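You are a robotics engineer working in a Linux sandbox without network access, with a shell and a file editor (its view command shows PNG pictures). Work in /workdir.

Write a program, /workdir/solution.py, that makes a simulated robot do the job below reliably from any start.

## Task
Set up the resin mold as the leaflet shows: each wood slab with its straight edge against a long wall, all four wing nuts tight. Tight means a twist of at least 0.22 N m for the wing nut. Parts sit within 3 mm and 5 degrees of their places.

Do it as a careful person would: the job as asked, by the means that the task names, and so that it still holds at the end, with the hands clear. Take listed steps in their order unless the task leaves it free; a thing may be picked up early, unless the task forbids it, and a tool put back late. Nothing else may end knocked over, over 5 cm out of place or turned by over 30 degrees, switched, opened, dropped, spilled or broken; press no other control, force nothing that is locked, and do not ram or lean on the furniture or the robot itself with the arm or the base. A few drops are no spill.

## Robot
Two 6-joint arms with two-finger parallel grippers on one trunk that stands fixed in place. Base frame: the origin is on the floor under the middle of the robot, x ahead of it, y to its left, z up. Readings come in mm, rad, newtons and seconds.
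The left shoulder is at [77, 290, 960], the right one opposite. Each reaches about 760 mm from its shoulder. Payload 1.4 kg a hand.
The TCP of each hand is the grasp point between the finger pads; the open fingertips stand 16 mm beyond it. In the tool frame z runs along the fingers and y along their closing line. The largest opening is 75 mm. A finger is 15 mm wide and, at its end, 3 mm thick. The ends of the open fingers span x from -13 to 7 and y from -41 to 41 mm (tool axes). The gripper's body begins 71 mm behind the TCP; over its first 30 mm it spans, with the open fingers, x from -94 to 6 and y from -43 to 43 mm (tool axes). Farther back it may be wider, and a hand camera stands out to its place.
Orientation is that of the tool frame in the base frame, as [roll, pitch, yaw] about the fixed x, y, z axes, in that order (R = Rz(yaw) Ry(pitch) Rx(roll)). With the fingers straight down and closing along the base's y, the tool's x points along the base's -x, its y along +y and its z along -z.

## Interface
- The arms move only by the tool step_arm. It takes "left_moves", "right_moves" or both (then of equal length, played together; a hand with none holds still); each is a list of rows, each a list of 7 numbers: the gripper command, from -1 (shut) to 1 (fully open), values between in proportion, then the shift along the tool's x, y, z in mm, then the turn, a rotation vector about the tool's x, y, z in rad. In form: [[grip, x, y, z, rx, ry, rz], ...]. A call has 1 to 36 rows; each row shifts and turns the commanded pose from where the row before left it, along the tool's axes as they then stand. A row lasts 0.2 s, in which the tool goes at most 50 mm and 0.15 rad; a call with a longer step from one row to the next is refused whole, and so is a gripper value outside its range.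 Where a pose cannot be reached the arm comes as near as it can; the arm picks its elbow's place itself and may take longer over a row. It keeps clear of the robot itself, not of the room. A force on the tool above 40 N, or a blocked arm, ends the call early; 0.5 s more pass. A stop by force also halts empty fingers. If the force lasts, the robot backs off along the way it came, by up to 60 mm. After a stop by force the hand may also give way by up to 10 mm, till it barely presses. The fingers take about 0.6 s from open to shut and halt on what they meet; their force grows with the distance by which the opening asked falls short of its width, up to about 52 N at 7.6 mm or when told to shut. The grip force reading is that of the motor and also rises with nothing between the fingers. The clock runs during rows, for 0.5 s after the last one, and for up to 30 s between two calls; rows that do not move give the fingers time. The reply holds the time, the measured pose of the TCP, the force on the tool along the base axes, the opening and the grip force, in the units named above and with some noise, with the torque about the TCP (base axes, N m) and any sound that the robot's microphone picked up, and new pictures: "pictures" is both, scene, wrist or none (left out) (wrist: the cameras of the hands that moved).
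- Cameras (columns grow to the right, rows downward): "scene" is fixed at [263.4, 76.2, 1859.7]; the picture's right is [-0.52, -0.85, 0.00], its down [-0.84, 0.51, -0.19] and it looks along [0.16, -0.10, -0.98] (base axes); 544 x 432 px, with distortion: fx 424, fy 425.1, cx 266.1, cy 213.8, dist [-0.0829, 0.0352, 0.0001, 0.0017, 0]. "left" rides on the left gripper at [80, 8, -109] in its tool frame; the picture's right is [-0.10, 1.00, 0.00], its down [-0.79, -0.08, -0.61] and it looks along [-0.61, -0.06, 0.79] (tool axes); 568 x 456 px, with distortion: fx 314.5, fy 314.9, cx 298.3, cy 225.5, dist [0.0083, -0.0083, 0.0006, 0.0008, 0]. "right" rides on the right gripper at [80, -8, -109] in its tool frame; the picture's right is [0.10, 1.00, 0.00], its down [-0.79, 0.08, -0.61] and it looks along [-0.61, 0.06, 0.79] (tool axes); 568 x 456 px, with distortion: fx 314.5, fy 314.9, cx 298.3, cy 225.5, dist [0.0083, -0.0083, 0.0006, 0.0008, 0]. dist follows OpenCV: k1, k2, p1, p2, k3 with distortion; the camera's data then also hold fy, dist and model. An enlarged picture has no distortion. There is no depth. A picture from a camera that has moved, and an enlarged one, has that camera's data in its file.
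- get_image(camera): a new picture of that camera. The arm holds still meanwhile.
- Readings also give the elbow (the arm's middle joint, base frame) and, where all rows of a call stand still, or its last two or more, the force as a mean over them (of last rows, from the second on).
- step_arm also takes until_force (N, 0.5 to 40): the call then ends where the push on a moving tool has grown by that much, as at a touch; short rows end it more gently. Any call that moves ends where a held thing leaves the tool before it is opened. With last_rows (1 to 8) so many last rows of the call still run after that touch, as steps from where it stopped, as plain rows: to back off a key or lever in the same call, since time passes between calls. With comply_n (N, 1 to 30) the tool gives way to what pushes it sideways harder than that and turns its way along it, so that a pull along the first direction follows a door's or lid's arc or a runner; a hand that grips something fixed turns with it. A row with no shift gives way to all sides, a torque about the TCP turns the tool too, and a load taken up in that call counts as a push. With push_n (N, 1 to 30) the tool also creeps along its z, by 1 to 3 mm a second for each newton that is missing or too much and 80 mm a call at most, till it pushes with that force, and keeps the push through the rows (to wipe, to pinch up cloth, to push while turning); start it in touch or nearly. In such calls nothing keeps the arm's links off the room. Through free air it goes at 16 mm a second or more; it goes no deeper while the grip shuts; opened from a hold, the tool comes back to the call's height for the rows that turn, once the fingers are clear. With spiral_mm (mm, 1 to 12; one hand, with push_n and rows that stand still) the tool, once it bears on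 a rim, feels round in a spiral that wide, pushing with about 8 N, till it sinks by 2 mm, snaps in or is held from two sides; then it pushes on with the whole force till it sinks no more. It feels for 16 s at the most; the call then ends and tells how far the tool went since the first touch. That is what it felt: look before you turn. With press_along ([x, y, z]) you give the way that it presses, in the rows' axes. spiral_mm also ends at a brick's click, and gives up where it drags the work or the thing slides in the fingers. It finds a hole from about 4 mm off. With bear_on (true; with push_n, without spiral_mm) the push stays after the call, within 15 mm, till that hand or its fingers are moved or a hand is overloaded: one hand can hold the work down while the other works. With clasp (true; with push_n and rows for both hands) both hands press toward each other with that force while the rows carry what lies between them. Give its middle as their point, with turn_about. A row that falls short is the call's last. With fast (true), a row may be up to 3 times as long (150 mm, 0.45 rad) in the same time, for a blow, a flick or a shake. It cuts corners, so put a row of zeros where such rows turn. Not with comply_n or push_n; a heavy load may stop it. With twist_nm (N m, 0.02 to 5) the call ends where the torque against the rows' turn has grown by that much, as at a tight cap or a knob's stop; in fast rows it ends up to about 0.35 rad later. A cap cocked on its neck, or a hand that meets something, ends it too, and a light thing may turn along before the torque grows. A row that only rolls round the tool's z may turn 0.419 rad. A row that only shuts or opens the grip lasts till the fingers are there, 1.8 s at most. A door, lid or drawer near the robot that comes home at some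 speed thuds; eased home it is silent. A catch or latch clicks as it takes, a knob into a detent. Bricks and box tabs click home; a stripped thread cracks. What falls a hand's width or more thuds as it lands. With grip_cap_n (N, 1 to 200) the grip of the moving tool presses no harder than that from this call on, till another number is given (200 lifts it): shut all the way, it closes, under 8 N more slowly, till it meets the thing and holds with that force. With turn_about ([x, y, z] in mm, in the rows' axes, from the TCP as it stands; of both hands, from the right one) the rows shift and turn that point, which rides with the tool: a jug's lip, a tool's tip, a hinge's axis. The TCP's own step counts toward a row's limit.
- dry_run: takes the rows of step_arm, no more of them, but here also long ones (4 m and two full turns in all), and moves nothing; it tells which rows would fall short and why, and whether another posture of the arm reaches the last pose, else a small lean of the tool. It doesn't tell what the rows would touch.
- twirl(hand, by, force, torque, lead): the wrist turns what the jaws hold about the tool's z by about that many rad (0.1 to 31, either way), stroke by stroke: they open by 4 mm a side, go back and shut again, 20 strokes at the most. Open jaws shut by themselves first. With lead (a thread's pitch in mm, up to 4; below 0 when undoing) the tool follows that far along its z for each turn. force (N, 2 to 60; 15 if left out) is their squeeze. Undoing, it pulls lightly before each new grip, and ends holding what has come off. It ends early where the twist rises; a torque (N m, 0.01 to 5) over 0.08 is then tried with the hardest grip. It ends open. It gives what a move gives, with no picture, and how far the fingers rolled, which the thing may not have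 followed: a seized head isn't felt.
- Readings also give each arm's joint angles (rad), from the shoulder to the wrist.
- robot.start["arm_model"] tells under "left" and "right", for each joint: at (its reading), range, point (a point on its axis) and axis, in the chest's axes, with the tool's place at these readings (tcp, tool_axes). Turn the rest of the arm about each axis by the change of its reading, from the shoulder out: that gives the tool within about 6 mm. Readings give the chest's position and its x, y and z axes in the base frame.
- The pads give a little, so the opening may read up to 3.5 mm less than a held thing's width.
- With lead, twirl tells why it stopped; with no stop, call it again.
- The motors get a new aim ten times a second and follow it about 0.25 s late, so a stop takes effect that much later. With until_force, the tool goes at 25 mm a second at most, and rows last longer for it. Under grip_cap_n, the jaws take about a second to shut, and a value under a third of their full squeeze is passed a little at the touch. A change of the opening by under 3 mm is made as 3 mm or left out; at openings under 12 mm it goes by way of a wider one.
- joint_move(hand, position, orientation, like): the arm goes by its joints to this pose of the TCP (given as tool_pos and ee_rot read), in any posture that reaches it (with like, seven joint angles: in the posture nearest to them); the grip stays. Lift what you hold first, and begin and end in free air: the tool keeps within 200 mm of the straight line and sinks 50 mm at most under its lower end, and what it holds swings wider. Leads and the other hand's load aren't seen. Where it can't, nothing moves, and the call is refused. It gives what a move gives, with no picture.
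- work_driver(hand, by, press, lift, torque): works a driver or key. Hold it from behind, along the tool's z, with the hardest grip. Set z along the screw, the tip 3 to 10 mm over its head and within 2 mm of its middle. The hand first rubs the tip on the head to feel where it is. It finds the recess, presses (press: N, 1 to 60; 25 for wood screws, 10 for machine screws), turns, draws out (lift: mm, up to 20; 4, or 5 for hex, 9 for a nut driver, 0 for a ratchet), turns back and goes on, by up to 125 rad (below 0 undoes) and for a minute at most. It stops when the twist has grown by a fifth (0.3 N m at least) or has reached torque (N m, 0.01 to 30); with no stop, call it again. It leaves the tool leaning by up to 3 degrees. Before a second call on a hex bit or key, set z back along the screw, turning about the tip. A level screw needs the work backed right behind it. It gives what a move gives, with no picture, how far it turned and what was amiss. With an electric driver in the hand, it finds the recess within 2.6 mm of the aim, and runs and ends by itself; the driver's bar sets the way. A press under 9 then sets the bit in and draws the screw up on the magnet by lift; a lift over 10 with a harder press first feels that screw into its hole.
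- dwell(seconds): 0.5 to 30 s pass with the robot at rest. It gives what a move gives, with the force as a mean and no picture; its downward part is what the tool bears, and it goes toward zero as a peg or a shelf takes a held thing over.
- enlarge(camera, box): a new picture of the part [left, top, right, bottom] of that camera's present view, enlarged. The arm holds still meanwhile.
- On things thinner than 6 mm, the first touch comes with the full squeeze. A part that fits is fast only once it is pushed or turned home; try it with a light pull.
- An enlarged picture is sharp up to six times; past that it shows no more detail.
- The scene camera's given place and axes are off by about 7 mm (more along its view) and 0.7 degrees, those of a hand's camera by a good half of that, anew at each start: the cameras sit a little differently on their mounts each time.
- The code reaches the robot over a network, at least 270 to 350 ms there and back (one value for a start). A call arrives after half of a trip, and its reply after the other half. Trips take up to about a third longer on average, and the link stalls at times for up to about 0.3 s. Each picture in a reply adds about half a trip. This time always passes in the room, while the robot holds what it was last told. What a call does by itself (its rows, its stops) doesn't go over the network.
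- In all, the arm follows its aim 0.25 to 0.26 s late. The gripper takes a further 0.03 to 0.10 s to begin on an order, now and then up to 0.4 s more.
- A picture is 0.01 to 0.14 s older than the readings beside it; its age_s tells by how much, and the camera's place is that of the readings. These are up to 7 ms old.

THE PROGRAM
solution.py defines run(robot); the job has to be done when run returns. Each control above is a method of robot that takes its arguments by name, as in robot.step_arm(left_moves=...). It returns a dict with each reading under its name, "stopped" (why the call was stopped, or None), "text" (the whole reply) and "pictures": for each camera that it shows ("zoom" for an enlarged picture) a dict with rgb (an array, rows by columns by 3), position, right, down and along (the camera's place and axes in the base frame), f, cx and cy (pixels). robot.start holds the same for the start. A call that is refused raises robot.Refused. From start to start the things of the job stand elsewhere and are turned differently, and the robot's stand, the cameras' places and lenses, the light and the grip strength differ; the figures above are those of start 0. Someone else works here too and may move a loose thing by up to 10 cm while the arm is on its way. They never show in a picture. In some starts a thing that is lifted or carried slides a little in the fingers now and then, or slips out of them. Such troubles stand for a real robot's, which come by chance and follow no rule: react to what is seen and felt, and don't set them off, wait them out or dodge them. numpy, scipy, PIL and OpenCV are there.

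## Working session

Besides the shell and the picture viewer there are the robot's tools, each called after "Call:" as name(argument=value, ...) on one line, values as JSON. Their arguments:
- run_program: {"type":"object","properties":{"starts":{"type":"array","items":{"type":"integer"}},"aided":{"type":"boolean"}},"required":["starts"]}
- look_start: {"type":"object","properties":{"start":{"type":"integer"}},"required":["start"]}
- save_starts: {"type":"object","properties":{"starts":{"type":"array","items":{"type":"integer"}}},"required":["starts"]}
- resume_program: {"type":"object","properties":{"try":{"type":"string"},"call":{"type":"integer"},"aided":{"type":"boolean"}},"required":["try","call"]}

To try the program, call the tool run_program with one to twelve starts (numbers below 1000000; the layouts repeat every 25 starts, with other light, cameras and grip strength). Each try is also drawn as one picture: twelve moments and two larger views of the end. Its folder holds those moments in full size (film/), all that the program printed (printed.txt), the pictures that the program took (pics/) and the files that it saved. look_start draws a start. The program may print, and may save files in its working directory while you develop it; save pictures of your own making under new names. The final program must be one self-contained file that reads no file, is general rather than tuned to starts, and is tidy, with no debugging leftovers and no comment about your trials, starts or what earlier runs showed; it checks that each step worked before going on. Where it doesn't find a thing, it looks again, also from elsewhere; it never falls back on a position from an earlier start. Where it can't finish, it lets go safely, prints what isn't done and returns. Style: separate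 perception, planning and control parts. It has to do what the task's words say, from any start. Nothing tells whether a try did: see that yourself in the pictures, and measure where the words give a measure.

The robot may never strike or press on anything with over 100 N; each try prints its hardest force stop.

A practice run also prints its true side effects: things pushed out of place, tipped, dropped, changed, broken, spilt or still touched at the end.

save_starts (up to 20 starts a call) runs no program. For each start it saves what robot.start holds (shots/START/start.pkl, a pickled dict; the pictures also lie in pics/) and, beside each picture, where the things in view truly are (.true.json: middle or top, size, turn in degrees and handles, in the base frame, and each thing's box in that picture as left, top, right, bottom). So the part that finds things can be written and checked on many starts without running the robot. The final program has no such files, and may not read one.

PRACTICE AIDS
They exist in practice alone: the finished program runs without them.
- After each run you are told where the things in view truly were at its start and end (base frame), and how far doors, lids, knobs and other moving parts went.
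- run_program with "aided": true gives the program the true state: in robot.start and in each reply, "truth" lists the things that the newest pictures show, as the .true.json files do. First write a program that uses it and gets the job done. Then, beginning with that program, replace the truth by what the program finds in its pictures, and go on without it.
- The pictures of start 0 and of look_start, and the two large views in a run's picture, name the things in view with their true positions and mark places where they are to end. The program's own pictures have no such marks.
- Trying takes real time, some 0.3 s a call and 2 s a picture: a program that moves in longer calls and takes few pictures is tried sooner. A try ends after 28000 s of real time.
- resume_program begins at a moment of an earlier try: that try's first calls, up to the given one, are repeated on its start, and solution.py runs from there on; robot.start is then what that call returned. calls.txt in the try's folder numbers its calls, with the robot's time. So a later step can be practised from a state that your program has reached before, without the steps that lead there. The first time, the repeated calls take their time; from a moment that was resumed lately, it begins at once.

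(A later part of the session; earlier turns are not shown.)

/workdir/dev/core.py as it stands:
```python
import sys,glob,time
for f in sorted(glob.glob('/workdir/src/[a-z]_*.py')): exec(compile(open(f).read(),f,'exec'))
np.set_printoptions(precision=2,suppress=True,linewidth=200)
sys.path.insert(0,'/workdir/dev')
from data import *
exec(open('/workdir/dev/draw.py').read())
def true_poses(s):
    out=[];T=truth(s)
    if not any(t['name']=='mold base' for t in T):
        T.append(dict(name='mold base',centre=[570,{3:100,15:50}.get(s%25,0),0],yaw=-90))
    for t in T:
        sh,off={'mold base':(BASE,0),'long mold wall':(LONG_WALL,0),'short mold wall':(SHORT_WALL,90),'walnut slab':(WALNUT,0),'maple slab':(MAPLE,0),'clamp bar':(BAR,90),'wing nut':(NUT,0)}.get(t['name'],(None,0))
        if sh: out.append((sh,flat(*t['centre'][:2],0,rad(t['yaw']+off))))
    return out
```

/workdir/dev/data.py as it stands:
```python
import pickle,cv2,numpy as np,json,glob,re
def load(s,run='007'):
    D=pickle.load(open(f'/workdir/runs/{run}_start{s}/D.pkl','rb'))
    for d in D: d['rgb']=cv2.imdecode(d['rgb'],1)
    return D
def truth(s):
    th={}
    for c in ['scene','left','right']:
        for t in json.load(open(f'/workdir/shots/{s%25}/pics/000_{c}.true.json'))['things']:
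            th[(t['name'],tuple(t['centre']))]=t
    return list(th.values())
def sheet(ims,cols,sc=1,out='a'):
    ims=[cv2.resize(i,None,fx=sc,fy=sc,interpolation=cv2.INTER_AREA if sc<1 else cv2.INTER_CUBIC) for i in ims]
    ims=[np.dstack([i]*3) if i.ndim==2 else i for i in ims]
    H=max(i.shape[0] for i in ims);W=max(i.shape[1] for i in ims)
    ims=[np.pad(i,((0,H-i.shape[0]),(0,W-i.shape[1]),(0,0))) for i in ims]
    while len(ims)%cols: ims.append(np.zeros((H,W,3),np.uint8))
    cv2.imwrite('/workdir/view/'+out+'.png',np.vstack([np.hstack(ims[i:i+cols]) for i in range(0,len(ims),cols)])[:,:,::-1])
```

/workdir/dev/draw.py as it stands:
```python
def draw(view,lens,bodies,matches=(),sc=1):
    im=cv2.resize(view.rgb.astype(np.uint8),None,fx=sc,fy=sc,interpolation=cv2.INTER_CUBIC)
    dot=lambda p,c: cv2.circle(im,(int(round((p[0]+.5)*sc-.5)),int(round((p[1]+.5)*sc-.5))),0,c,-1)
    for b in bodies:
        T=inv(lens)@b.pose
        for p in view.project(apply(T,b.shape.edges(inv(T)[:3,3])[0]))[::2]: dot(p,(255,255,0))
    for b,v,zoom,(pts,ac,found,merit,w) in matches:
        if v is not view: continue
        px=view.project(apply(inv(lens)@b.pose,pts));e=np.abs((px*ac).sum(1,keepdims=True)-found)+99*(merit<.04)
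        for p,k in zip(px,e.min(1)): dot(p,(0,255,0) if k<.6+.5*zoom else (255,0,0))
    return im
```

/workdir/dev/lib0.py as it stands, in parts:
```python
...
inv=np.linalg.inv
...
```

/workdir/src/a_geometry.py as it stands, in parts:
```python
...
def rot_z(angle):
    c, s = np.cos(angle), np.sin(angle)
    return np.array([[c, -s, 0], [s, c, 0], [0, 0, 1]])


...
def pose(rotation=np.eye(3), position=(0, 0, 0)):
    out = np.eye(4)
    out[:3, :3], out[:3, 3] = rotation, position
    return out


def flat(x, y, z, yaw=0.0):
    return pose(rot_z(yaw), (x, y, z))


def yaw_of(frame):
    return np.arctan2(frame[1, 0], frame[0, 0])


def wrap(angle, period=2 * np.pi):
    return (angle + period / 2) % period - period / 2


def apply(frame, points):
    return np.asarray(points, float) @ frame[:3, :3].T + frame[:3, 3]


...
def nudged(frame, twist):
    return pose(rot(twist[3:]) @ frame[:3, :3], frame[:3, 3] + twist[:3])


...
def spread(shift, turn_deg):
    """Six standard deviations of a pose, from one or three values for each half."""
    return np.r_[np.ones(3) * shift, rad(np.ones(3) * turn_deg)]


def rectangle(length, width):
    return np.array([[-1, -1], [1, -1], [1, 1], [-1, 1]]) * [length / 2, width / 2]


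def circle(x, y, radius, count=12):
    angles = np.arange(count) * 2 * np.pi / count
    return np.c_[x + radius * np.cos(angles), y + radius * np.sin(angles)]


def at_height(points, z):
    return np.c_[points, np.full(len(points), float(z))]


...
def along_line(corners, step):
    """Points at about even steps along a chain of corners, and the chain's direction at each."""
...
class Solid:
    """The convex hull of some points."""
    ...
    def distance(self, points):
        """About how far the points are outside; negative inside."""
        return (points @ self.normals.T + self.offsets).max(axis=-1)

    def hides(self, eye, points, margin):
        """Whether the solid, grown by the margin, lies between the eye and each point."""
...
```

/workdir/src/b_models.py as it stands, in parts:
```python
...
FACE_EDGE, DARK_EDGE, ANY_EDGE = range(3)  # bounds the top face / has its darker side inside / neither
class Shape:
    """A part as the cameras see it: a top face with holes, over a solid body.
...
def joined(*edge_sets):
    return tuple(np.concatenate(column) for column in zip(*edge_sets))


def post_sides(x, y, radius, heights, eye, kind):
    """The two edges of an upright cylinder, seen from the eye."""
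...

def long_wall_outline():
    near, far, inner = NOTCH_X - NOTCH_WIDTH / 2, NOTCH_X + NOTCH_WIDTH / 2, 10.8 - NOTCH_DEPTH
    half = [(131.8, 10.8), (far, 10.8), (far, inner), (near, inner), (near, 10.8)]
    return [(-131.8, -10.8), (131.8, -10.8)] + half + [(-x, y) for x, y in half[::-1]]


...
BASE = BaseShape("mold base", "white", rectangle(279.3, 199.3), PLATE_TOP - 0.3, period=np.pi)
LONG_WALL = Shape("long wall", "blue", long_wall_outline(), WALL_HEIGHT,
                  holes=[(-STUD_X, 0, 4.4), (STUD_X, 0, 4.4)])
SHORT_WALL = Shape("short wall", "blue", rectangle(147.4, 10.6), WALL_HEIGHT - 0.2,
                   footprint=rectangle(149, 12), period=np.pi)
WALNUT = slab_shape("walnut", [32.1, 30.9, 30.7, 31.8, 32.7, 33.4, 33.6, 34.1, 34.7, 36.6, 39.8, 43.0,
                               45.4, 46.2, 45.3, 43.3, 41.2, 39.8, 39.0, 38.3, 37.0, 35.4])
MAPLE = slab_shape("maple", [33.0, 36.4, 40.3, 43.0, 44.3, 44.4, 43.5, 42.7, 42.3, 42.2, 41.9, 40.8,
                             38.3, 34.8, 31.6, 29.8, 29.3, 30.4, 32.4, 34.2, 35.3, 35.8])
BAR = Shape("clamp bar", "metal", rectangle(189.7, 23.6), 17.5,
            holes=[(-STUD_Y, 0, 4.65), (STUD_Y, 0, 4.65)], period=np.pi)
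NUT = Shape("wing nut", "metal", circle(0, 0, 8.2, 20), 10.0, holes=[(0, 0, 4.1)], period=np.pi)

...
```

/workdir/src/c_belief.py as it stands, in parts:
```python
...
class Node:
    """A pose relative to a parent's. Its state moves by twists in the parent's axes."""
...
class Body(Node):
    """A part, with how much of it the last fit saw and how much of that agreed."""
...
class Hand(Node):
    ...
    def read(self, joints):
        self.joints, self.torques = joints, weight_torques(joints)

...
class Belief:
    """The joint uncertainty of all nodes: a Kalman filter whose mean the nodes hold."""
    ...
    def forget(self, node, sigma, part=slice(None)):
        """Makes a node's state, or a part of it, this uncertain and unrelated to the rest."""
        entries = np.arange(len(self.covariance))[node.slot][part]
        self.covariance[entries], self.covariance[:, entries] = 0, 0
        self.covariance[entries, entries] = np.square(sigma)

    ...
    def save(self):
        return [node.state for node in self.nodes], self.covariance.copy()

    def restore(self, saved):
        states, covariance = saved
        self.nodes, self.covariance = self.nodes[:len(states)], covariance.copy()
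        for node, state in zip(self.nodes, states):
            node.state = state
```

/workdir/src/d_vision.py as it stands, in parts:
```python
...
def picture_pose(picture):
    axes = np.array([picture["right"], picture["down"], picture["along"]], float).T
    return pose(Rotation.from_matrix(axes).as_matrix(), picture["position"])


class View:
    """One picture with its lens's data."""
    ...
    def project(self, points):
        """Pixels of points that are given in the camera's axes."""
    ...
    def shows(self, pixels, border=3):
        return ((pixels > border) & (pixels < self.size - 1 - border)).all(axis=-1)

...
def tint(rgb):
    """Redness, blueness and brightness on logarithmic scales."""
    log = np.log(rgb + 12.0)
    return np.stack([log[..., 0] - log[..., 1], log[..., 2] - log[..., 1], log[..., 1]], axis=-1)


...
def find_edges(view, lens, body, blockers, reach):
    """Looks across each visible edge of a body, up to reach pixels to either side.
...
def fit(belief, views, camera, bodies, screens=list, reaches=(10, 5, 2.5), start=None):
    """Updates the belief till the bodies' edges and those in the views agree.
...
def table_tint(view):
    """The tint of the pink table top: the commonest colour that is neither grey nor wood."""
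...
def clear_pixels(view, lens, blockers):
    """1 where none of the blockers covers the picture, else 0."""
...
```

View /workdir/view/a.png

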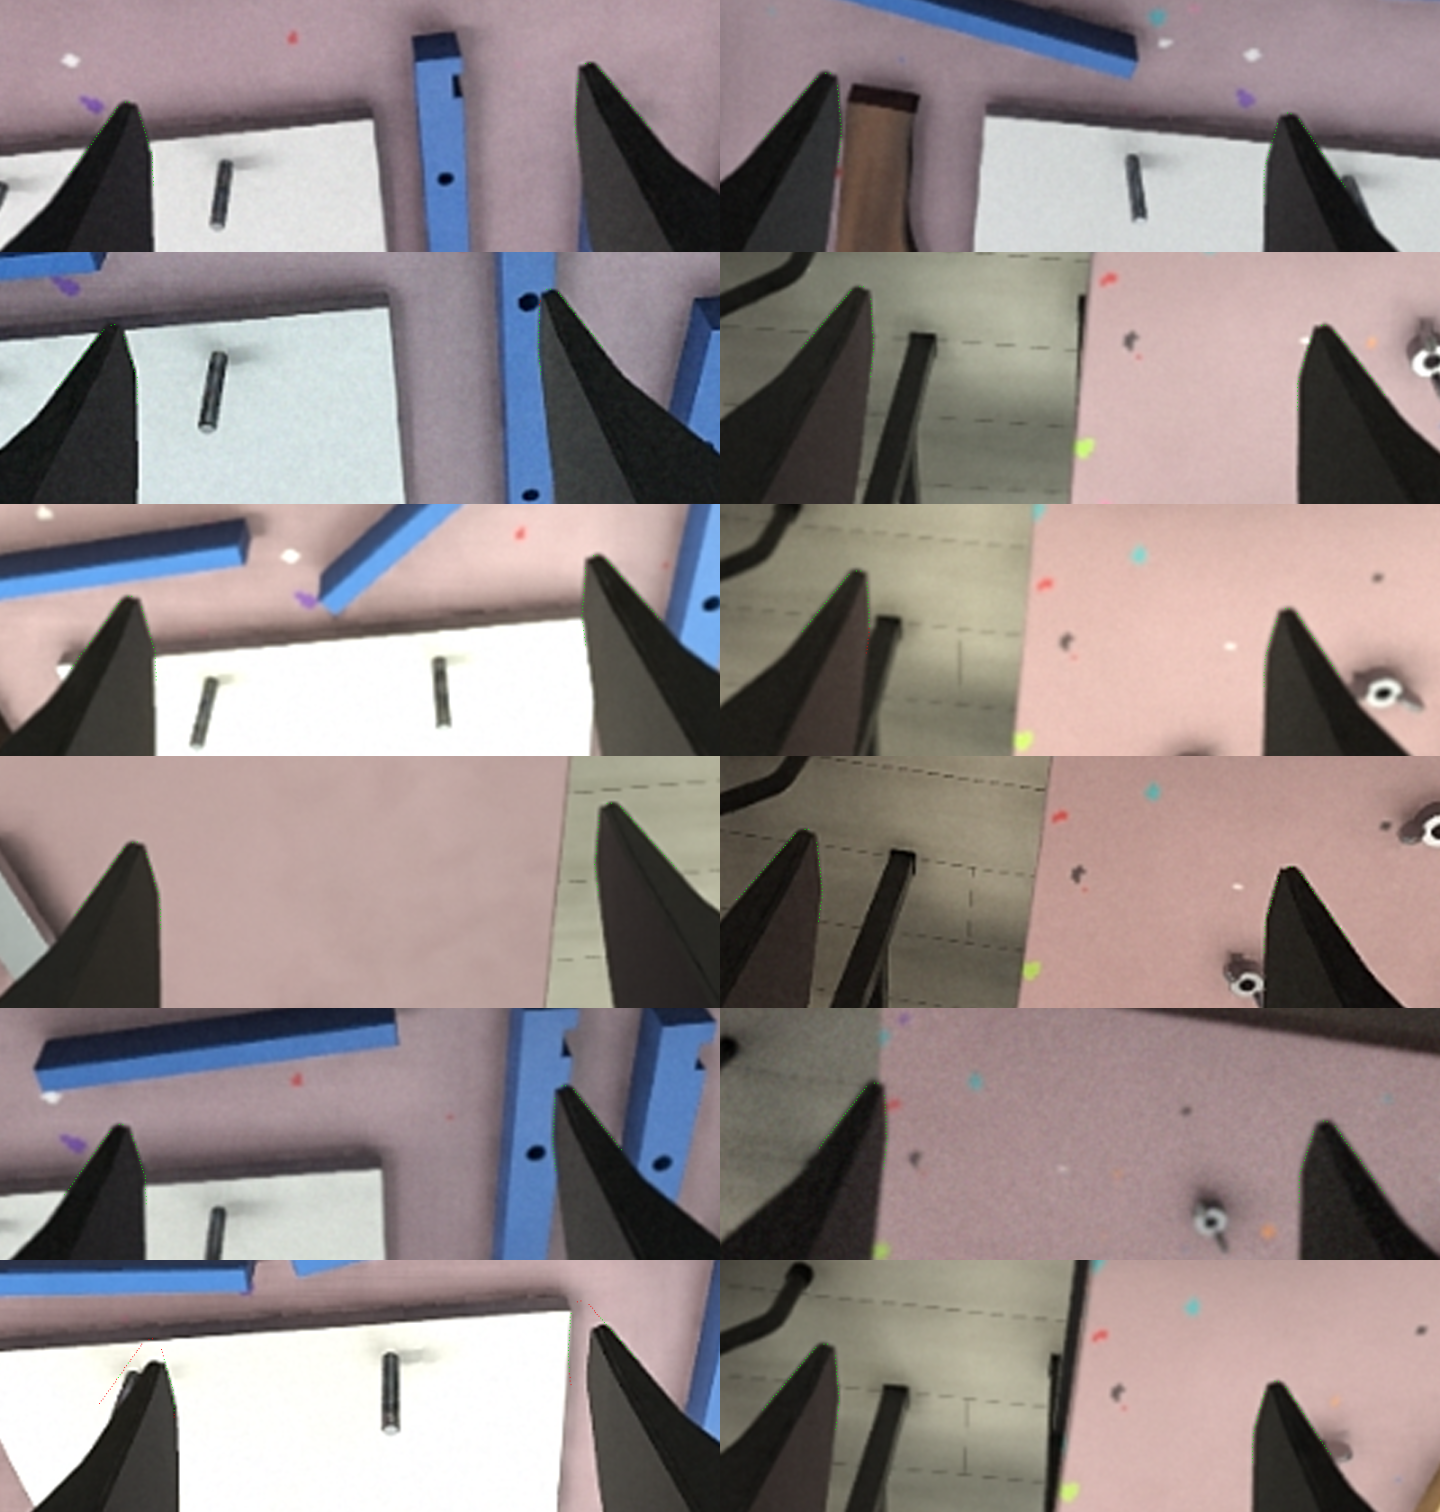

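```bash
cd /workdir; python - <<'EOF'
exec(open('/workdir/dev/core.py').read())
D=pickle.load(open('runs/005_start8/D.pkl','rb'))
ims=[D['r_nut_z']['rgb'][170:370,130:380],D['r_nut2_z2']['rgb'][128:328,160:410],D['r_nut2_z']['rgb'][200:400,130:380],D['r_nut2']['rgb'][100:300,150:400]]
ims=[(255*(i/255.)**.7).astype(np.uint8) for i in ims]
sheet(ims,2,3)
print([t for t in truth(8) if t['name']=='wing nut'])
EOF
```

```text
[{'name': 'wing nut', 'centre': [530.0, -460.0, 750.0], 'size': [38.0, 18.0, 20.0], 'yaw': 112.0, 'tilt': 0, 'foot_top_z': [740.0, 760.0], 'box': [264, 254, 287, 268]}, {'name': 'wing nut', 'centre': [633.0, -379.0, 750.0], 'size': [38.0, 18.0, 20.0], 'yaw': 16.0, 'tilt': 0, 'foot_top_z': [740.0, 760.0], 'box': [309, 299, 319, 316]}, {'name': 'wing nut', 'centre': [600.0, -444.0, 750.0], 'size': [38.0, 18.0, 20.0], 'yaw': 93.0, 'tilt': 0, 'foot_top_z': [740.0, 760.0], 'box': [270, 284, 292, 296]}, {'name': 'wing nut', 'centre': [766.0, -436.0, 750.0], 'size': [38.0, 18.0, 20.0], 'yaw': -67.0, 'tilt': 0, 'foot_top_z': [740.0, 760.0], 'box': [275, 339, 286, 350]}]
```

View /workdir/view/a.png

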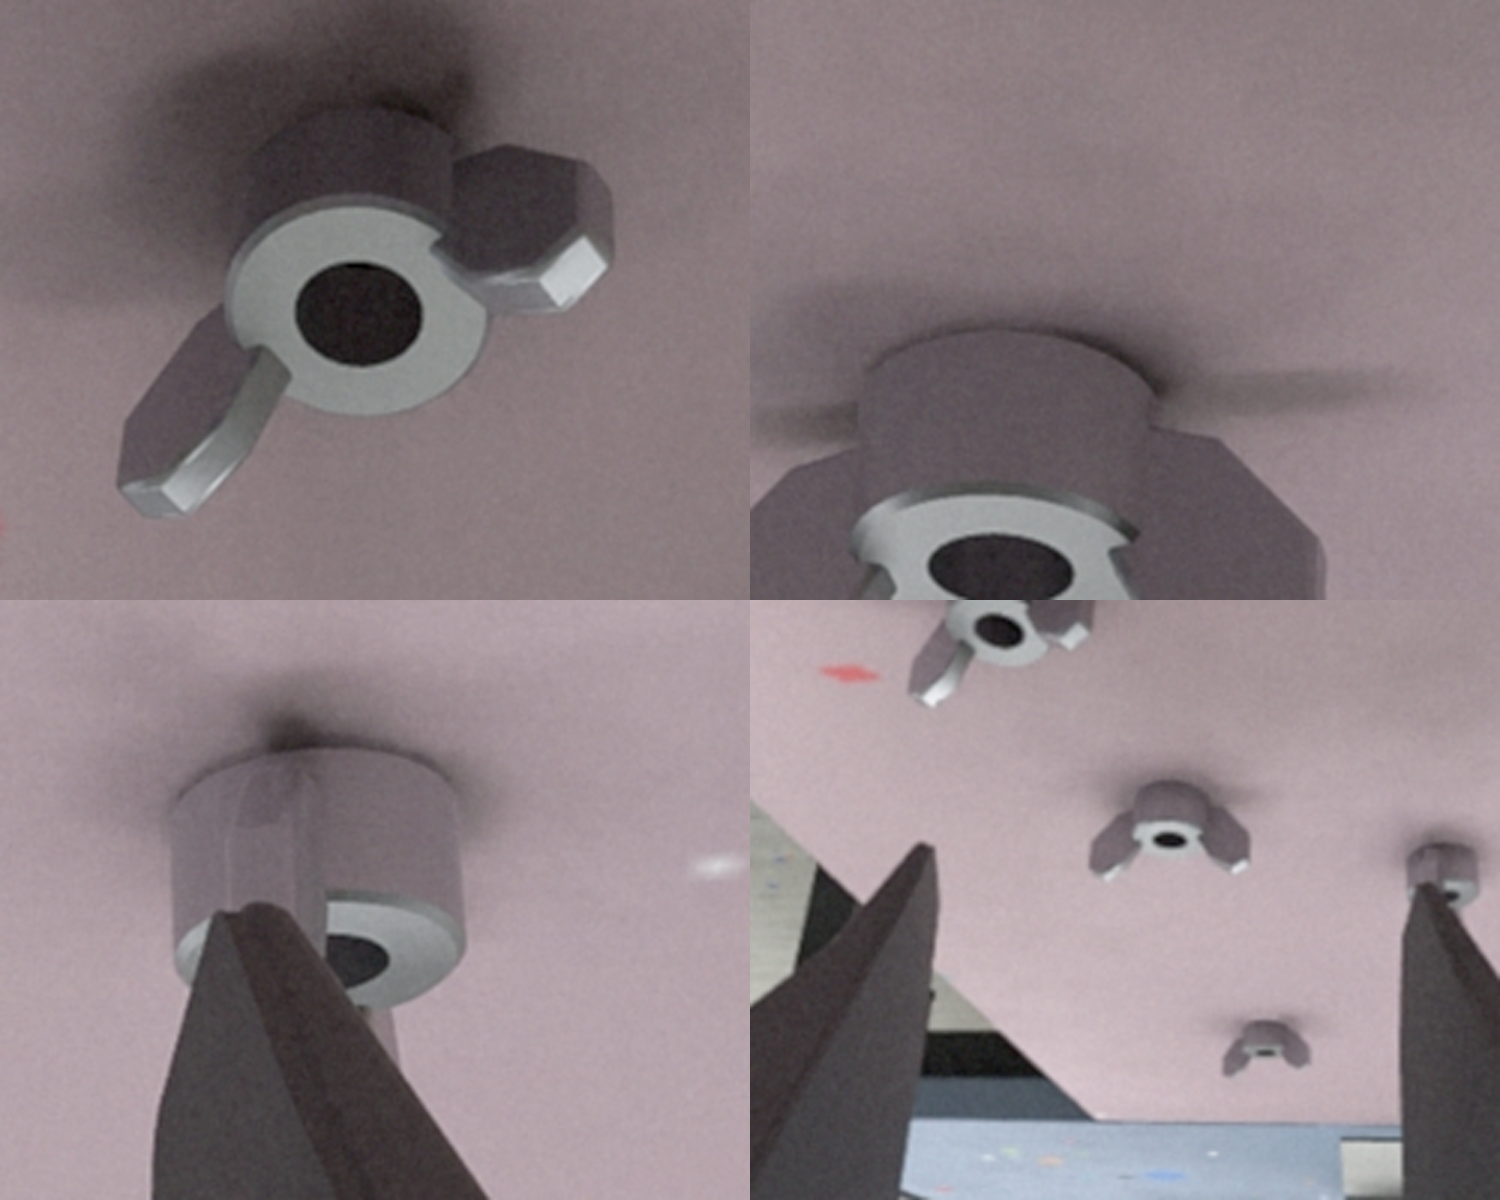

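```bash
cd /workdir; python - <<'EOF'
s=open('src/b_models.py').read()
s=s.replace('''def long_wall_outline():''','''class NutShape(Shape):
    HUB_RADIUS, WING_THICKNESS = 9.0, 4.0
    WING = np.array([(9, 3), (13, 4), (18.5, 12), (19, 17.5), (17.5, 20), (14.5, 20), (9.5, 16), (7, 10)])

    def make_extras(self):
        half = self.WING_THICKNESS / 2
        return [Solid([(side * x, y, z) for x, z in self.WING for y in (-half, half)]) for side in (-1, 1)]

    def edges(self, eye):
        sets = [post_sides(0, 0, self.HUB_RADIUS, np.arange(1.5, 9, 1.0), eye, ANY_EDGE)]
        profile, directions = along_line(np.insert(self.WING, 1, 0, axis=1), 1.0)
        facets = directions[:, ::-1] * [1, 0, -1]
        for side, face in itertools.product((-1, 1), (-1, 1)):
            mirror = np.array([side, 1, 1])
            points = profile * mirror + [0, face * self.WING_THICKNESS / 2, 0]
            shown = (face * (eye - points)[:, 1] > 0) | (((eye - points) * facets * mirror).sum(axis=1) > 0)
            sets.append((points[shown], directions[shown] * mirror, facets[shown] * mirror,
                         np.full(shown.sum(), ANY_EDGE)))
        edges = joined(*sets)
        shown = ~np.any([solid.hides(eye, edges[0], -0.3) for solid in self.solids], axis=0)
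        return joined(super().edges(eye), [column[shown] for column in edges])


def long_wall_outline():''')
s=s.replace('''NUT = Shape("wing nut", "metal", circle(0, 0, 8.2, 20), 10.0, holes=[(0, 0, 4.1)], period=np.pi)''','''NUT = NutShape("wing nut", "metal", circle(0, 0, 8.3, 32), 10.0, holes=[(0, 0, 4.1)],
               footprint=circle(0, 0, NutShape.HUB_RADIUS, 16), period=np.pi)
KIT = {BASE: 1, LONG_WALL: 2, SHORT_WALL: 2, MAPLE: 1, WALNUT: 1, BAR: 2, NUT: 4}''')
open('src/b_models.py','w').write(s)
EOF
cat > dev/t9.py <<'EOF'
exec(open('/workdir/dev/core.py').read())
from scipy.optimize import minimize
D=pickle.load(open('runs/005_start8/D.pkl','rb'));ims=[]
for n,c,yaw,px in [('r_nut_z',(530,-460),112,(249.5,274.5)),('r_nut2_z2',(600,-444),93,(243.5,317.5)),('r_nut2',(600,-444),93,(289.5,179.5))]:
    v=View(D[n]);B=Belief();cam=Node(None,picture_pose(D[n]));L=cam.pose
    r=L[:3,:3]@np.r_[(np.array(px)-v.centre)/v.focal,1];p=L[:3,3]+r*(750-L[2,3])/r[2]
    b=B.add(Body(NUT,None,flat(p[0],p[1],740,rad(yaw))),spread(5,2.5))
    M=fit(B,[v],cam,[b],reaches=(10,6,3,2.5));print(b.pose[:3,3],b.support,b.seen)
    q=(np.array(px)*4).astype(int);im=draw(v,L,[b],M,4);im=cv2.copyMakeBorder(im,400,400,400,400,0);ims.append(im[q[1]:q[1]+800,q[0]:q[0]+800])
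sheet(ims,3,.65)
sheet(ims[:2],2,1)
EOF
python dev/t9.py
```

```text
[ 533.89 -468.3   747.85] 0.5926724249778659 245.3462401637242
[ 624.19 -455.57  745.42] 0.39996312113656746 262.454111684553
[ 632.59 -458.35  740.09] 0.5041275745517068 94.39819523274295
```

View /workdir/view/a.png

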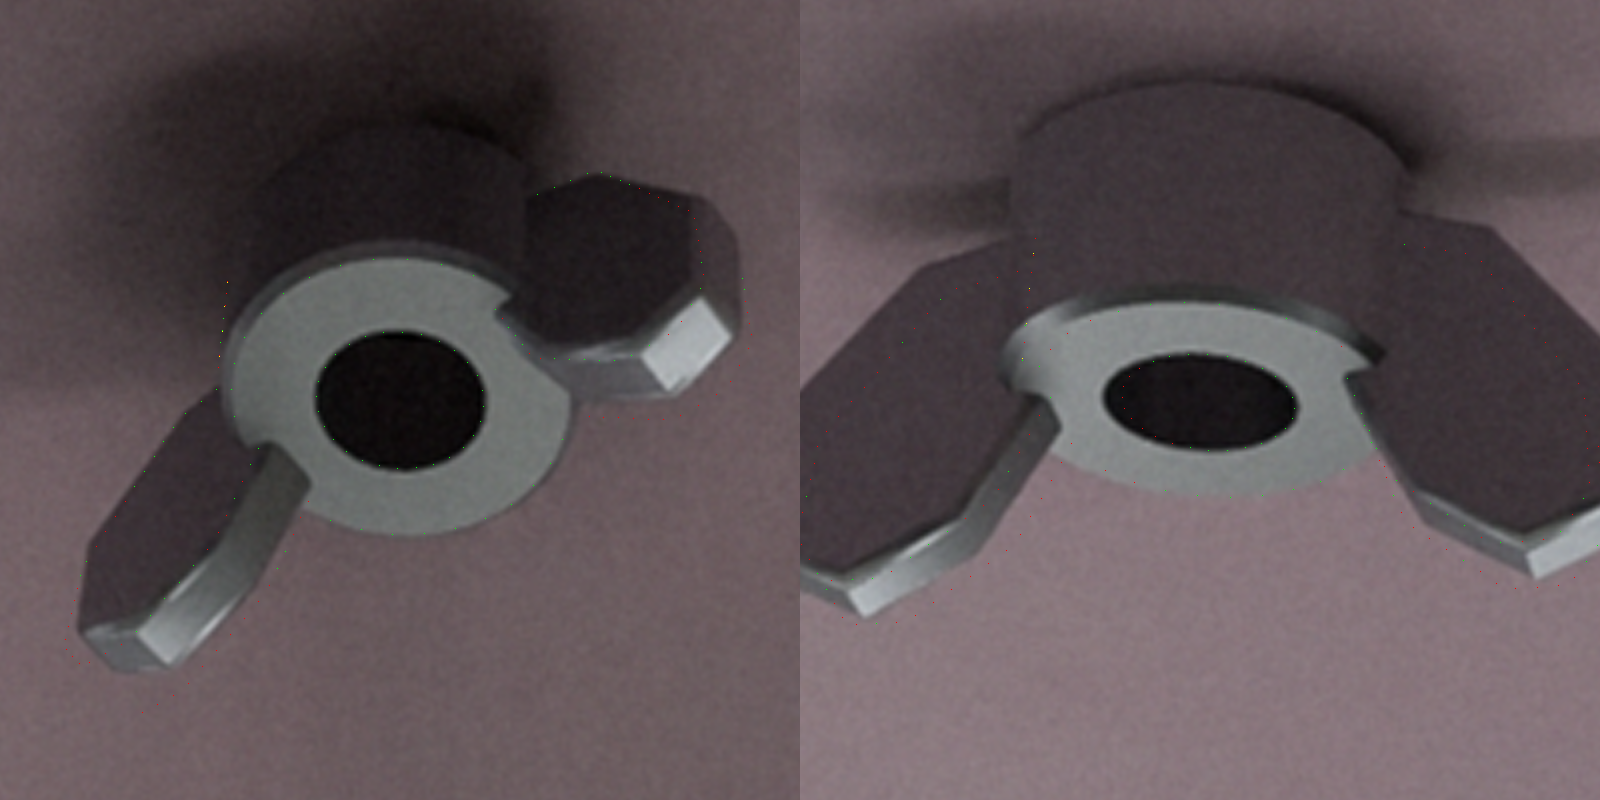

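```bash
cd /workdir; cat > dev/t9b.py <<'EOF'
exec(open('/workdir/dev/core.py').read())
from scipy.optimize import least_squares
D=pickle.load(open('runs/005_start8/D.pkl','rb'))
# (corner index, wing side in picture +1 right, face +1 near/-1 far, x, y)
P1=[(1,1,1,597,174),(2,1,1,690,197),(3,1,1,700,297),(4,1,1,641,352),(3,1,-1,733,337),(4,1,-1,675,393),(2,1,-1,738,236),(6,1,1,496,315),
    (1,-1,1,186,411),(2,-1,1,88,550),(3,-1,1,78,630),(4,-1,1,137,634),(4,-1,-1,176,665),(3,-1,-1,117,669),(6,-1,1,272,447),(6,-1,-1,311,484),(5,-1,1,215,556),(5,-1,-1,254,590)]
P2=[(1,1,1,688,226),(4,1,1,727,547),(4,1,-1,738,578),(5,1,1,618,492),(5,1,-1,626,523),(6,1,1,545,375),(1,-1,1,120,268),(4,-1,1,47,583),(4,-1,-1,64,617),(5,-1,1,163,522),(5,-1,-1,177,553),(6,-1,1,249,398),(6,-1,-1,261,428)]
C1=[(0,[(315,400),(488,400),(400,330),(402,471)]),(1,[(400,257),(232,380),(420,534),(571,420),(290,291)]),(2,[(400,125)])]
C2=[(0,[(303,400),(498,405),(400,352),(405,451)]),(1,[(400,303),(420,495),(270,466),(550,338)]),(2,[(400,83),(228,135),(590,145)])]
S=[]
for n,yaw,px,P,C in [('r_nut_z',112,(249.5,274.5),P1,C1),('r_nut2_z2',93,(243.5,317.5),P2,C2)]:
    v=View(D[n]);L=picture_pose(D[n]);r=L[:3,:3]@np.r_[(np.array(px)-v.centre)/v.focal,1];p=L[:3,3]+r*(750-L[2,3])/r[2]
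    T=flat(p[0],p[1],740,rad(yaw));q=(np.array(px)*4).astype(int)-400
    if (T[:3,0]@L[:3,0])<0: T=T@flat(0,0,0,np.pi)
    S.append((v,L,T,q,P,C,np.sign(apply(inv(T),L[:3,3])[1])))
def res(x):
    W=x[:14].reshape(7,2);th,h,rh,ro=x[14:18];out=[(W[3,0]-19)*50*0,(max(W[:,1])-20)*50,(max(W[:,0])-19)*50,*(W[0]-[9,3]),(W[6,1]-h)*50]
    for i,(v,L,T,q,P,C,ny) in enumerate(S):
        d=x[18+6*i:24+6*i];M=inv(L)@nudged(T,d);out+=list(d[3:]*40)
        pr=lambda X:(v.project(apply(M,X))+.5)*4-.5-q
        for k,sd,fc,a,b in P: out+=list(pr([sd*W[k,0],fc*ny*th/2,W[k,1]])-[a,b])
        for k,pts in C:
            ring=pr(at_height(circle(0,0,[rh,ro,9][k],720),[h,h,0][k]));out+=[norm(ring-p,axis=1).min() for p in pts]
    return np.array(out)
x0=np.r_[np.array([(9,3),(13,4),(18.5,12),(19,17.5),(15,20),(9.5,16),(7,10)]).ravel(),4,10,4.1,8.3,np.zeros(12)]
r=least_squares(res,x0,loss='soft_l1',f_scale=3);print(r.x[:14].reshape(7,2),r.x[14:18],r.x[18:],np.abs(r.fun).mean())
EOF
python dev/t9b.py
```

```text
[[ 9.    3.  ]
 [13.96  2.89]
 [19.28 10.68]
 [19.28 17.94]
 [16.11 20.13]
 [10.94 17.41]
 [ 7.26 10.75]] [ 3.08 10.75  4.61  8.86] [ 0.36 -0.06 -0.82 -0.01 -0.03 -0.   -1.96 -0.14  0.77 -0.06 -0.08 -0.11] 5.125355348931306
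```

```bash
cd /workdir; python - <<'EOF'
s=open('src/b_models.py').read()
s=s.replace('''WING_THICKNESS = 9.0, 4.0''','''WING_THICKNESS = 9.0, 3.0''')
s=s.replace('''[(9, 3), (13, 4), (18.5, 12), (19, 17.5), (17.5, 20), (14.5, 20), (9.5, 16), (7, 10)]''','''[(9, 2), (13.6, 2.9), (18.8, 10.4), (18.8, 17.5), (15.7, 19.7), (10.7, 17), (7.1, 10.2)]''')
s=s.replace('''circle(0, 0, 8.3, 32), 10.0, holes=[(0, 0, 4.1)]''','''circle(0, 0, 8.4, 32), 10.2, holes=[(0, 0, 4.35)]''')
open('src/b_models.py','w').write(s)
EOF
cat >> src/d_vision.py <<'EOF'
class TopView:
    """What some views from one place show of a level plane, seen from straight above."""

    def __init__(self, views, lens, blockers, z, bounds, step):
        self.step, self.origin = step, np.asarray(bounds[0], float)
        xs, ys = (np.arange(low, high, step) for low, high in zip(*bounds))
        local = apply(inv(lens), np.dstack([*np.meshgrid(xs, ys), np.full((len(ys), len(xs)), z)])).astype(np.float32)
        rgb, self.known = np.zeros(local.shape, np.float32), np.zeros(local.shape[:2], bool)
        for view in sorted(views, key=lambda view: view.focal[0]):
            pixels = view.project(local).astype(np.float32)
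            clear = cv2.remap(clear_pixels(view, lens, blockers), pixels, None, cv2.INTER_NEAREST) > 0
            shown = clear & view.shows(pixels, 0) & (local[..., 2] > 30)
            rgb[shown] = cv2.remap(cv2.GaussianBlur(view.rgb, (0, 0), 0.7), pixels, None, cv2.INTER_LINEAR)[shown]
            self.known |= shown
        self.tints = tint(rgb)

    def likeness(self, colour, table):
        return likeness(self.tints, colour, table) * self.known

    def cells(self, points):
        return ((np.asarray(points)[..., :2] - self.origin) / self.step).round().astype(np.int32)

    def erase(self, body):
        outline = apply(body.pose, at_height(body.shape.footprint, 0))
        mask = cv2.fillConvexPoly(np.zeros(self.known.shape, np.uint8), cv2.convexHull(self.cells(outline)), 1)
        self.known &= cv2.dilate(mask, np.ones((3, 3), np.uint8)) == 0

    def peaks(self, scores, least, apart, count):
        """The cells of the best scores that lie some mm apart."""
        scores, out = scores.copy(), []
        while len(out) < count and scores.max() > least:
            row, column = np.unravel_index(scores.argmax(), scores.shape)
            out.append((row, column))
            cv2.circle(scores, (int(column), int(row)), int(apart / self.step), -1, -1)
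        return out

    def point(self, row, column):
        return self.origin + self.step * np.array([column, row])


def table_outline(top, table):
    """The corners of the table's top, from its colour."""
    mask = cv2.morphologyEx((top.likeness("table", table) > 0.5).astype(np.uint8), cv2.MORPH_OPEN, np.ones((5, 5)))
    count, labels, stats, _ = cv2.connectedComponentsWithStats(mask)
    large = 1 + np.flatnonzero(stats[1:, cv2.CC_STAT_AREA] > 0.1 * stats[1:, cv2.CC_STAT_AREA].max())
    cells = cv2.findNonZero(np.isin(labels, large).astype(np.uint8))
    return top.origin + top.step * cv2.convexHull(cells)[:, 0]


def propose_long(top, shape, table, count):
    """Places (x, y, yaw) where a face of the shape's colour and size stands out."""
    colour, around = top.likeness(shape.colour, table), top.likeness("table", table)
    reach = int(np.hypot(shape.length, shape.width) / 2 / top.step) + 8
    best, best_yaw = np.zeros_like(colour), np.zeros_like(colour)
    for yaw in rad(np.arange(0, 180, 3)):
        masks = []
        for grown in (-3, 3, 17):
            corners = rectangle(shape.length + grown, np.ptp(shape.outline[:, 1]) + grown) @ rot_z(yaw)[:2, :2].T
            masks.append(cv2.fillConvexPoly(np.zeros((2 * reach + 1,) * 2, np.float32),
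                                            (16 * (corners / top.step + reach)).astype(np.int32), 1, shift=4))
        face, ring = masks[0] / masks[0].sum(), (masks[2] - masks[1]) / (masks[2] - masks[1]).sum()
        score = cv2.filter2D(colour, -1, face - 0.8 * ring, borderType=cv2.BORDER_CONSTANT)
        best_yaw[score > best] = yaw
        best = np.maximum(best, score)
    nearby = cv2.blur(around, (reach, reach)) > 0.03 * (shape is not BASE) - 1e-3
    return [(*top.point(*cell), best_yaw[cell]) for cell in top.peaks(best * nearby, 0.2, shape.width, count)]


def propose_nuts(top, table, count):
    """Places (x, y, 0) where a dark spot lies in a light, grey ring."""
    radius = top.step * np.hypot(*np.mgrid[-30:31, -30:31])

    def mean(image, inner, outer):
        kernel = ((radius >= inner) & (radius <= outer)).astype(np.float32)
        return cv2.filter2D(image.astype(np.float32), -1, kernel / kernel.sum())

    light = top.tints[..., 2]
    contrast = np.clip(mean(light, 5, 8) - mean(light, 0, 2.5), 0, 1)
    grey = mean(top.likeness("metal", table), 5, 8)
    score = contrast * grey * (mean(top.known, 0, 9) > 0.9) * (mean(top.likeness("table", table), 14, 28) > 0.25)
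    return [(*top.point(*cell), 0.0) for cell in top.peaks(score, 0.05, 15, count)]


def edge_score(view, lens, body, blockers, slack=1.0):
    """How much edge lies within slack pixels of where the body's edges should be, and how much could."""
    edges = find_edges(view, lens, body, blockers, np.ceil(slack + 0.5))
    if edges is None:
        return np.zeros(2)
    points, across, found, merit, weight = edges
    errors = (view.project(apply(inv(lens) @ body.pose, points)) * across).sum(axis=1, keepdims=True) - found
    return np.array([weight @ (merit / (1 + (errors / slack) ** 4)).max(axis=1), weight.sum()])


EOF
cat > src/e_world.py <<'EOF'
# ======================================================================================
# Perception: the map of the table and the parts
# ======================================================================================
TABLE_HEIGHT, TABLE_SPREAD = 740.0, 25.0  # a work table's usual height, till the cameras tell
WORK_AREA = np.array([[150.0, -750.0], [900.0, 850.0]])


def on_plane(shift, turn_deg):
    """The spread of a thing that lies on a level face."""
    return spread([shift, shift, 0.05], [0.03, 0.03, turn_deg])


class Sight:
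    """Pictures from one place of a camera, with what hides things in them."""

    def __init__(self, camera, views, screens):
        self.camera, self.views, self.screens = camera, views, screens
        self.table = table_tint(views[0])


class World:
    """Where the table and the parts are believed to be."""

    def __init__(self):
        self.belief = Belief()
        self.table = self.belief.add(Node(None, flat(0, 0, TABLE_HEIGHT)), spread([0, 0, TABLE_SPREAD], 0))
        self.bodies = [self.belief.add(Body(shape, None, np.eye(4)), np.zeros(6))
                       for shape, count in KIT.items() for _ in range(count)]
        self.base = self.bodies[0]
        self.outline, self.leaflet = None, None

    @property
    def level(self):
        return self.table.pose[2, 3]

    def known(self, shape=None):
        return [body for body in self.bodies if body.parent is not None and shape in (None, body.shape)]

    def lost(self, shape=None):
        return [body for body in self.bodies if body.parent is None and shape in (None, body.shape)]

    def loose(self, shape=None):
        return [body for body in self.known(shape) if body.parent is self.table and body is not self.base]

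    def attach(self, body, parent, local, sigma):
        body.parent, body.state = parent, local
        self.belief.forget(body, sigma)

    def lay(self, body, frame, shift=3.0, turn_deg=2.0):
        self.attach(body, self.table, flat(frame[0, 3], frame[1, 3], 0, yaw_of(frame)), on_plane(shift, turn_deg))

    def lose(self, body):
        self.attach(body, None, np.eye(4), np.zeros(6))

    def blockers(self, sight, but):
        return sight.screens() + [(body.pose, body.shape.solids, 1.0) for body in self.known() if body is not but]

    def in_sight(self, sight):
        lens, view, out = inv(sight.camera.pose), sight.views[0], []
        for body in self.known():
            local = apply(lens @ body.pose, body.shape.rim[::8])
            if (view.shows(view.project(local)) & (local[:, 2] > 30)).any():
                out.append(body)
        return out

    def refine(self, sight, reaches=(8, 4, 2.5), start=None, extra=()):
        """Fits everything in sight to the pictures."""
        for body in self.bodies:
            body.seen, body.support = 0.0, 0.0
        return fit(self.belief, sight.views, sight.camera, self.in_sight(sight) + list(extra), sight.screens,
                   reaches, start)

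    def agreement(self):
        """How much edge the last fit saw, and the share of it that agreed."""
        seen = sum(body.seen for body in self.bodies)
        return seen, sum(body.seen * body.support for body in self.bodies) / max(seen, 1)

    def sharpest(self, sight, body):
        """The most enlarged of the views that show the body's middle."""
        local = apply(inv(sight.camera.pose), body.pose[:3, 3] + UP * body.shape.height)
        return max(sight.views, key=lambda view: view.focal[0] * view.shows(view.project(local), 10))

    def face_it_right(self, sight, body):
        """Turns a body about its upright axis to where its edges show best: ends, notches, wings."""
        turns = rad(np.arange(0, 180, 6)) if body.shape is NUT else np.arange(0, body.shape.period - 0.1, np.pi)
        if len(turns) > 1:
            local, lens, blockers, scores = body.state, sight.camera.pose, self.blockers(sight, body), []
            views = [self.sharpest(sight, body)] if body.shape is NUT else sight.views
            for turn in turns:
                body.state = local @ flat(0, 0, 0, turn)
                found, could = sum(edge_score(view, lens, body, blockers, 1.5) for view in views)
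                scores.append(found - 0.1 * could)
            body.state = local @ flat(0, 0, 0, turns[np.argmax(scores)])

    def try_place(self, sight, body, place):
        """Fits a lost body from a proposed place; returns how well it agrees there."""
        self.attach(body, self.table, flat(place[0], place[1], 0, place[2]), on_plane(8, 20 if body.shape is NUT else 4))
        before = self.belief.save()
        others = [(other.pose, other.shape.solids, 1.0) for other in self.known() if other is not body]
        views = [self.sharpest(sight, body)] if body.shape is NUT else sight.views[1:] or sight.views
        for reaches in ((8, 4), (4, 2.5)):
            fit(self.belief, views, sight.camera, [body], lambda: sight.screens() + others, reaches)
            self.face_it_right(sight, body)
            place = body.state
            self.belief.restore(before)
            body.state = flat(*place[:2, 3], 0, yaw_of(place))
        fit(self.belief, views, sight.camera, [body], lambda: sight.screens() + others, (4, 2.5))
        return body.support * min(1, body.seen / (25 if body.shape is NUT else 120))

    def discover(self, sight, shapes=KIT):
        """Searches the pictures for the parts that are lost."""
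        for shape in shapes:
            if not self.lost(shape) or sight.table is None:
                continue
            top = TopView(sight.views, sight.camera.pose, sight.screens(), self.level + shape.height, WORK_AREA,
                          1.0 if shape is NUT else 2.0)
            for body in self.known():
                top.erase(body)
            count = len(self.lost(shape)) + 3
            places = (propose_nuts(top, sight.table, count) if shape is NUT
                      else propose_long(top, shape, sight.table, count))
            for place in places:
                if not self.lost(shape):
                    break
                body, before = self.lost(shape)[0], self.belief.save()
                if not self.try_place(sight, body, place) > (0.4 if shape is NUT else 0.55) or self.overlaps(body):
                    self.belief.restore(before)
                    self.lose(body)

    def overlaps(self, body):
        inner = apply(body.pose, body.shape.face * [1, 1, 0] + [0, 0, 3])
        return any((other.shape.solids[0].distance(apply(inv(other.pose), inner)) < -1).mean() > 0.1
                   for other in self.known() if other is not body)


EOF
cat > dev/t10.py <<'EOF'
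exec(open('/workdir/dev/core.py').read())
ims=[]
for s in [0,9,10,16,18,22]:
    D=load(s);V=[View(d) for d in D if d['name'] in('scene','tile')];t0=time.time()
    W=World();cam=W.belief.add(Node(None,picture_pose(D[0])),spread(8,.6));S=Sight(cam,V,list)
    W.discover(S);M=W.refine(S)
    print(s,round(time.time()-t0,1),'lost',[b.shape.name for b in W.lost()],'level %.1f'%W.level)
    TP=true_poses(s);line=[]
    for b in W.known():
        T=min((t for sh,t in TP if sh is b.shape),key=lambda t:norm((t-b.state)[:2,3]))
        line.append('%s %.2f (%.0f %.0f %.0f)'%(b.shape.name[:3],b.support,*(b.state-T)[:2,3],np.degrees(wrap(yaw_of(b.state)-yaw_of(T),b.shape.period))))
    print('   ',' | '.join(line))
    top=TopView(V,cam.pose,[],W.level,WORK_AREA,2.);o=table_outline(top,S.table);print('   ',o.min(0),o.max(0))
    im=(np.exp(top.tints[...,[2]]+top.tints*[1,0,0]+top.tints[...,[0,0,1]]*[0,0,1])-12).clip(0,255).astype(np.uint8).copy();cv2.polylines(im,[top.cells(o)],True,(0,255,0));ims.append(im)
sheet(ims,6,.68)
EOF
python dev/t10.py
```

```text
0 11.4 lost [] level 739.2
    mol 0.52 (243 -113 -2) | lon 1.00 (5 -2 -0) | lon 1.00 (5 -1 0) | sho 1.00 (6 -3 0) | sho 1.00 (6 -1 0) | map 1.00 (6 -0 0) | wal 0.66 (5 -6 -176) | cla 1.00 (5 -1 -0) | cla 1.00 (5 -1 -0) | win 0.93 (6 -0 1) | win 0.96 (6 -1 -0) | win 0.92 (6 -0 -1) | win 0.95 (6 -1 -0)
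    [ 340. -550.] [898. 548.]
9 12.6 lost ['mold base', 'long wall'] level 748.5
    lon 0.72 (15 1 -0) | sho 1.00 (37 2 0) | sho 0.99 (38 3 -0) | map 1.00 (39 7 -0) | wal 1.00 (39 6 -0) | cla 1.00 (37 1 -0) | cla 1.00 (36 0 0) | win 0.83 (140 406 -32) | win 0.83 (139 287 -21) | win 0.96 (40 5 -0) | win 0.82 (298 113 -33)
    [ 362. -492.] [898. 604.]
10 13.1 lost [] level 735.9
    mol 1.00 (-6 6 0) | lon 1.00 (-6 8 -0) | lon 1.00 (-6 8 -0) | sho 1.00 (-5 6 0) | sho 1.00 (-6 7 -0) | map 0.79 (-6 13 -178) | wal 0.63 (-40 10 0) | cla 1.00 (-6 8 -0) | cla 1.00 (-6 7 0) | win 0.92 (-5 7 -0) | win 0.95 (-4 7 1) | win 0.94 (-4 8 -1) | win 0.96 (-5 8 0)
    [ 326. -540.] [898. 560.]
16 12.1 lost [] level 745.1
    mol 0.65 (229 -32 -1) | lon 1.00 (-14 8 1) | lon 1.00 (-14 9 0) | sho 1.00 (-12 8 0) | sho 1.00 (-13 8 1) | map 0.70 (-13 5 -179) | wal 0.98 (-12 9 1) | cla 1.00 (-15 8 -0) | cla 1.00 (-15 9 0) | win 0.73 (82 601 -9) | win 0.66 (67 590 -46) | win 0.92 (-11 10 0) | win 0.93 (-11 10 1)
    [ 318. -540.] [898. 558.]
18 12.3 lost [] level 729.9
    mol 0.98 (15 -3 0) | lon 0.99 (14 -4 -0) | lon 0.99 (13 -3 0) | sho 0.99 (15 -4 0) | sho 0.81 (3 5 1) | map 1.00 (16 -2 0) | wal 0.82 (16 -13 -178) | cla 1.00 (12 -4 0) | cla 0.99 (13 -2 0) | win 0.94 (18 -2 -1) | win 0.95 (18 -3 -0) | win 0.79 (273 23 5) | win 0.71 (126 393 -78)
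    [ 338. -502.] [898. 614.]
22 10.8 lost [] level 752.0
    mol 1.00 (-7 -12 -1) | lon 1.00 (0 -14 -2) | lon 1.00 (-1 -14 -1) | sho 1.00 (-9 -6 -1) | sho 1.00 (-3 -9 -2) | map 0.75 (-14 -11 179) | wal 0.71 (-13 -13 178) | cla 1.00 (5 -12 -1) | cla 1.00 (2 -14 -2) | win 0.73 (231 510 33) | win 0.73 (245 510 82) | win 0.91 (-16 -7 -2) | win 0.94 (-18 -11 -1)
    [ 316. -566.] [898. 538.]
```

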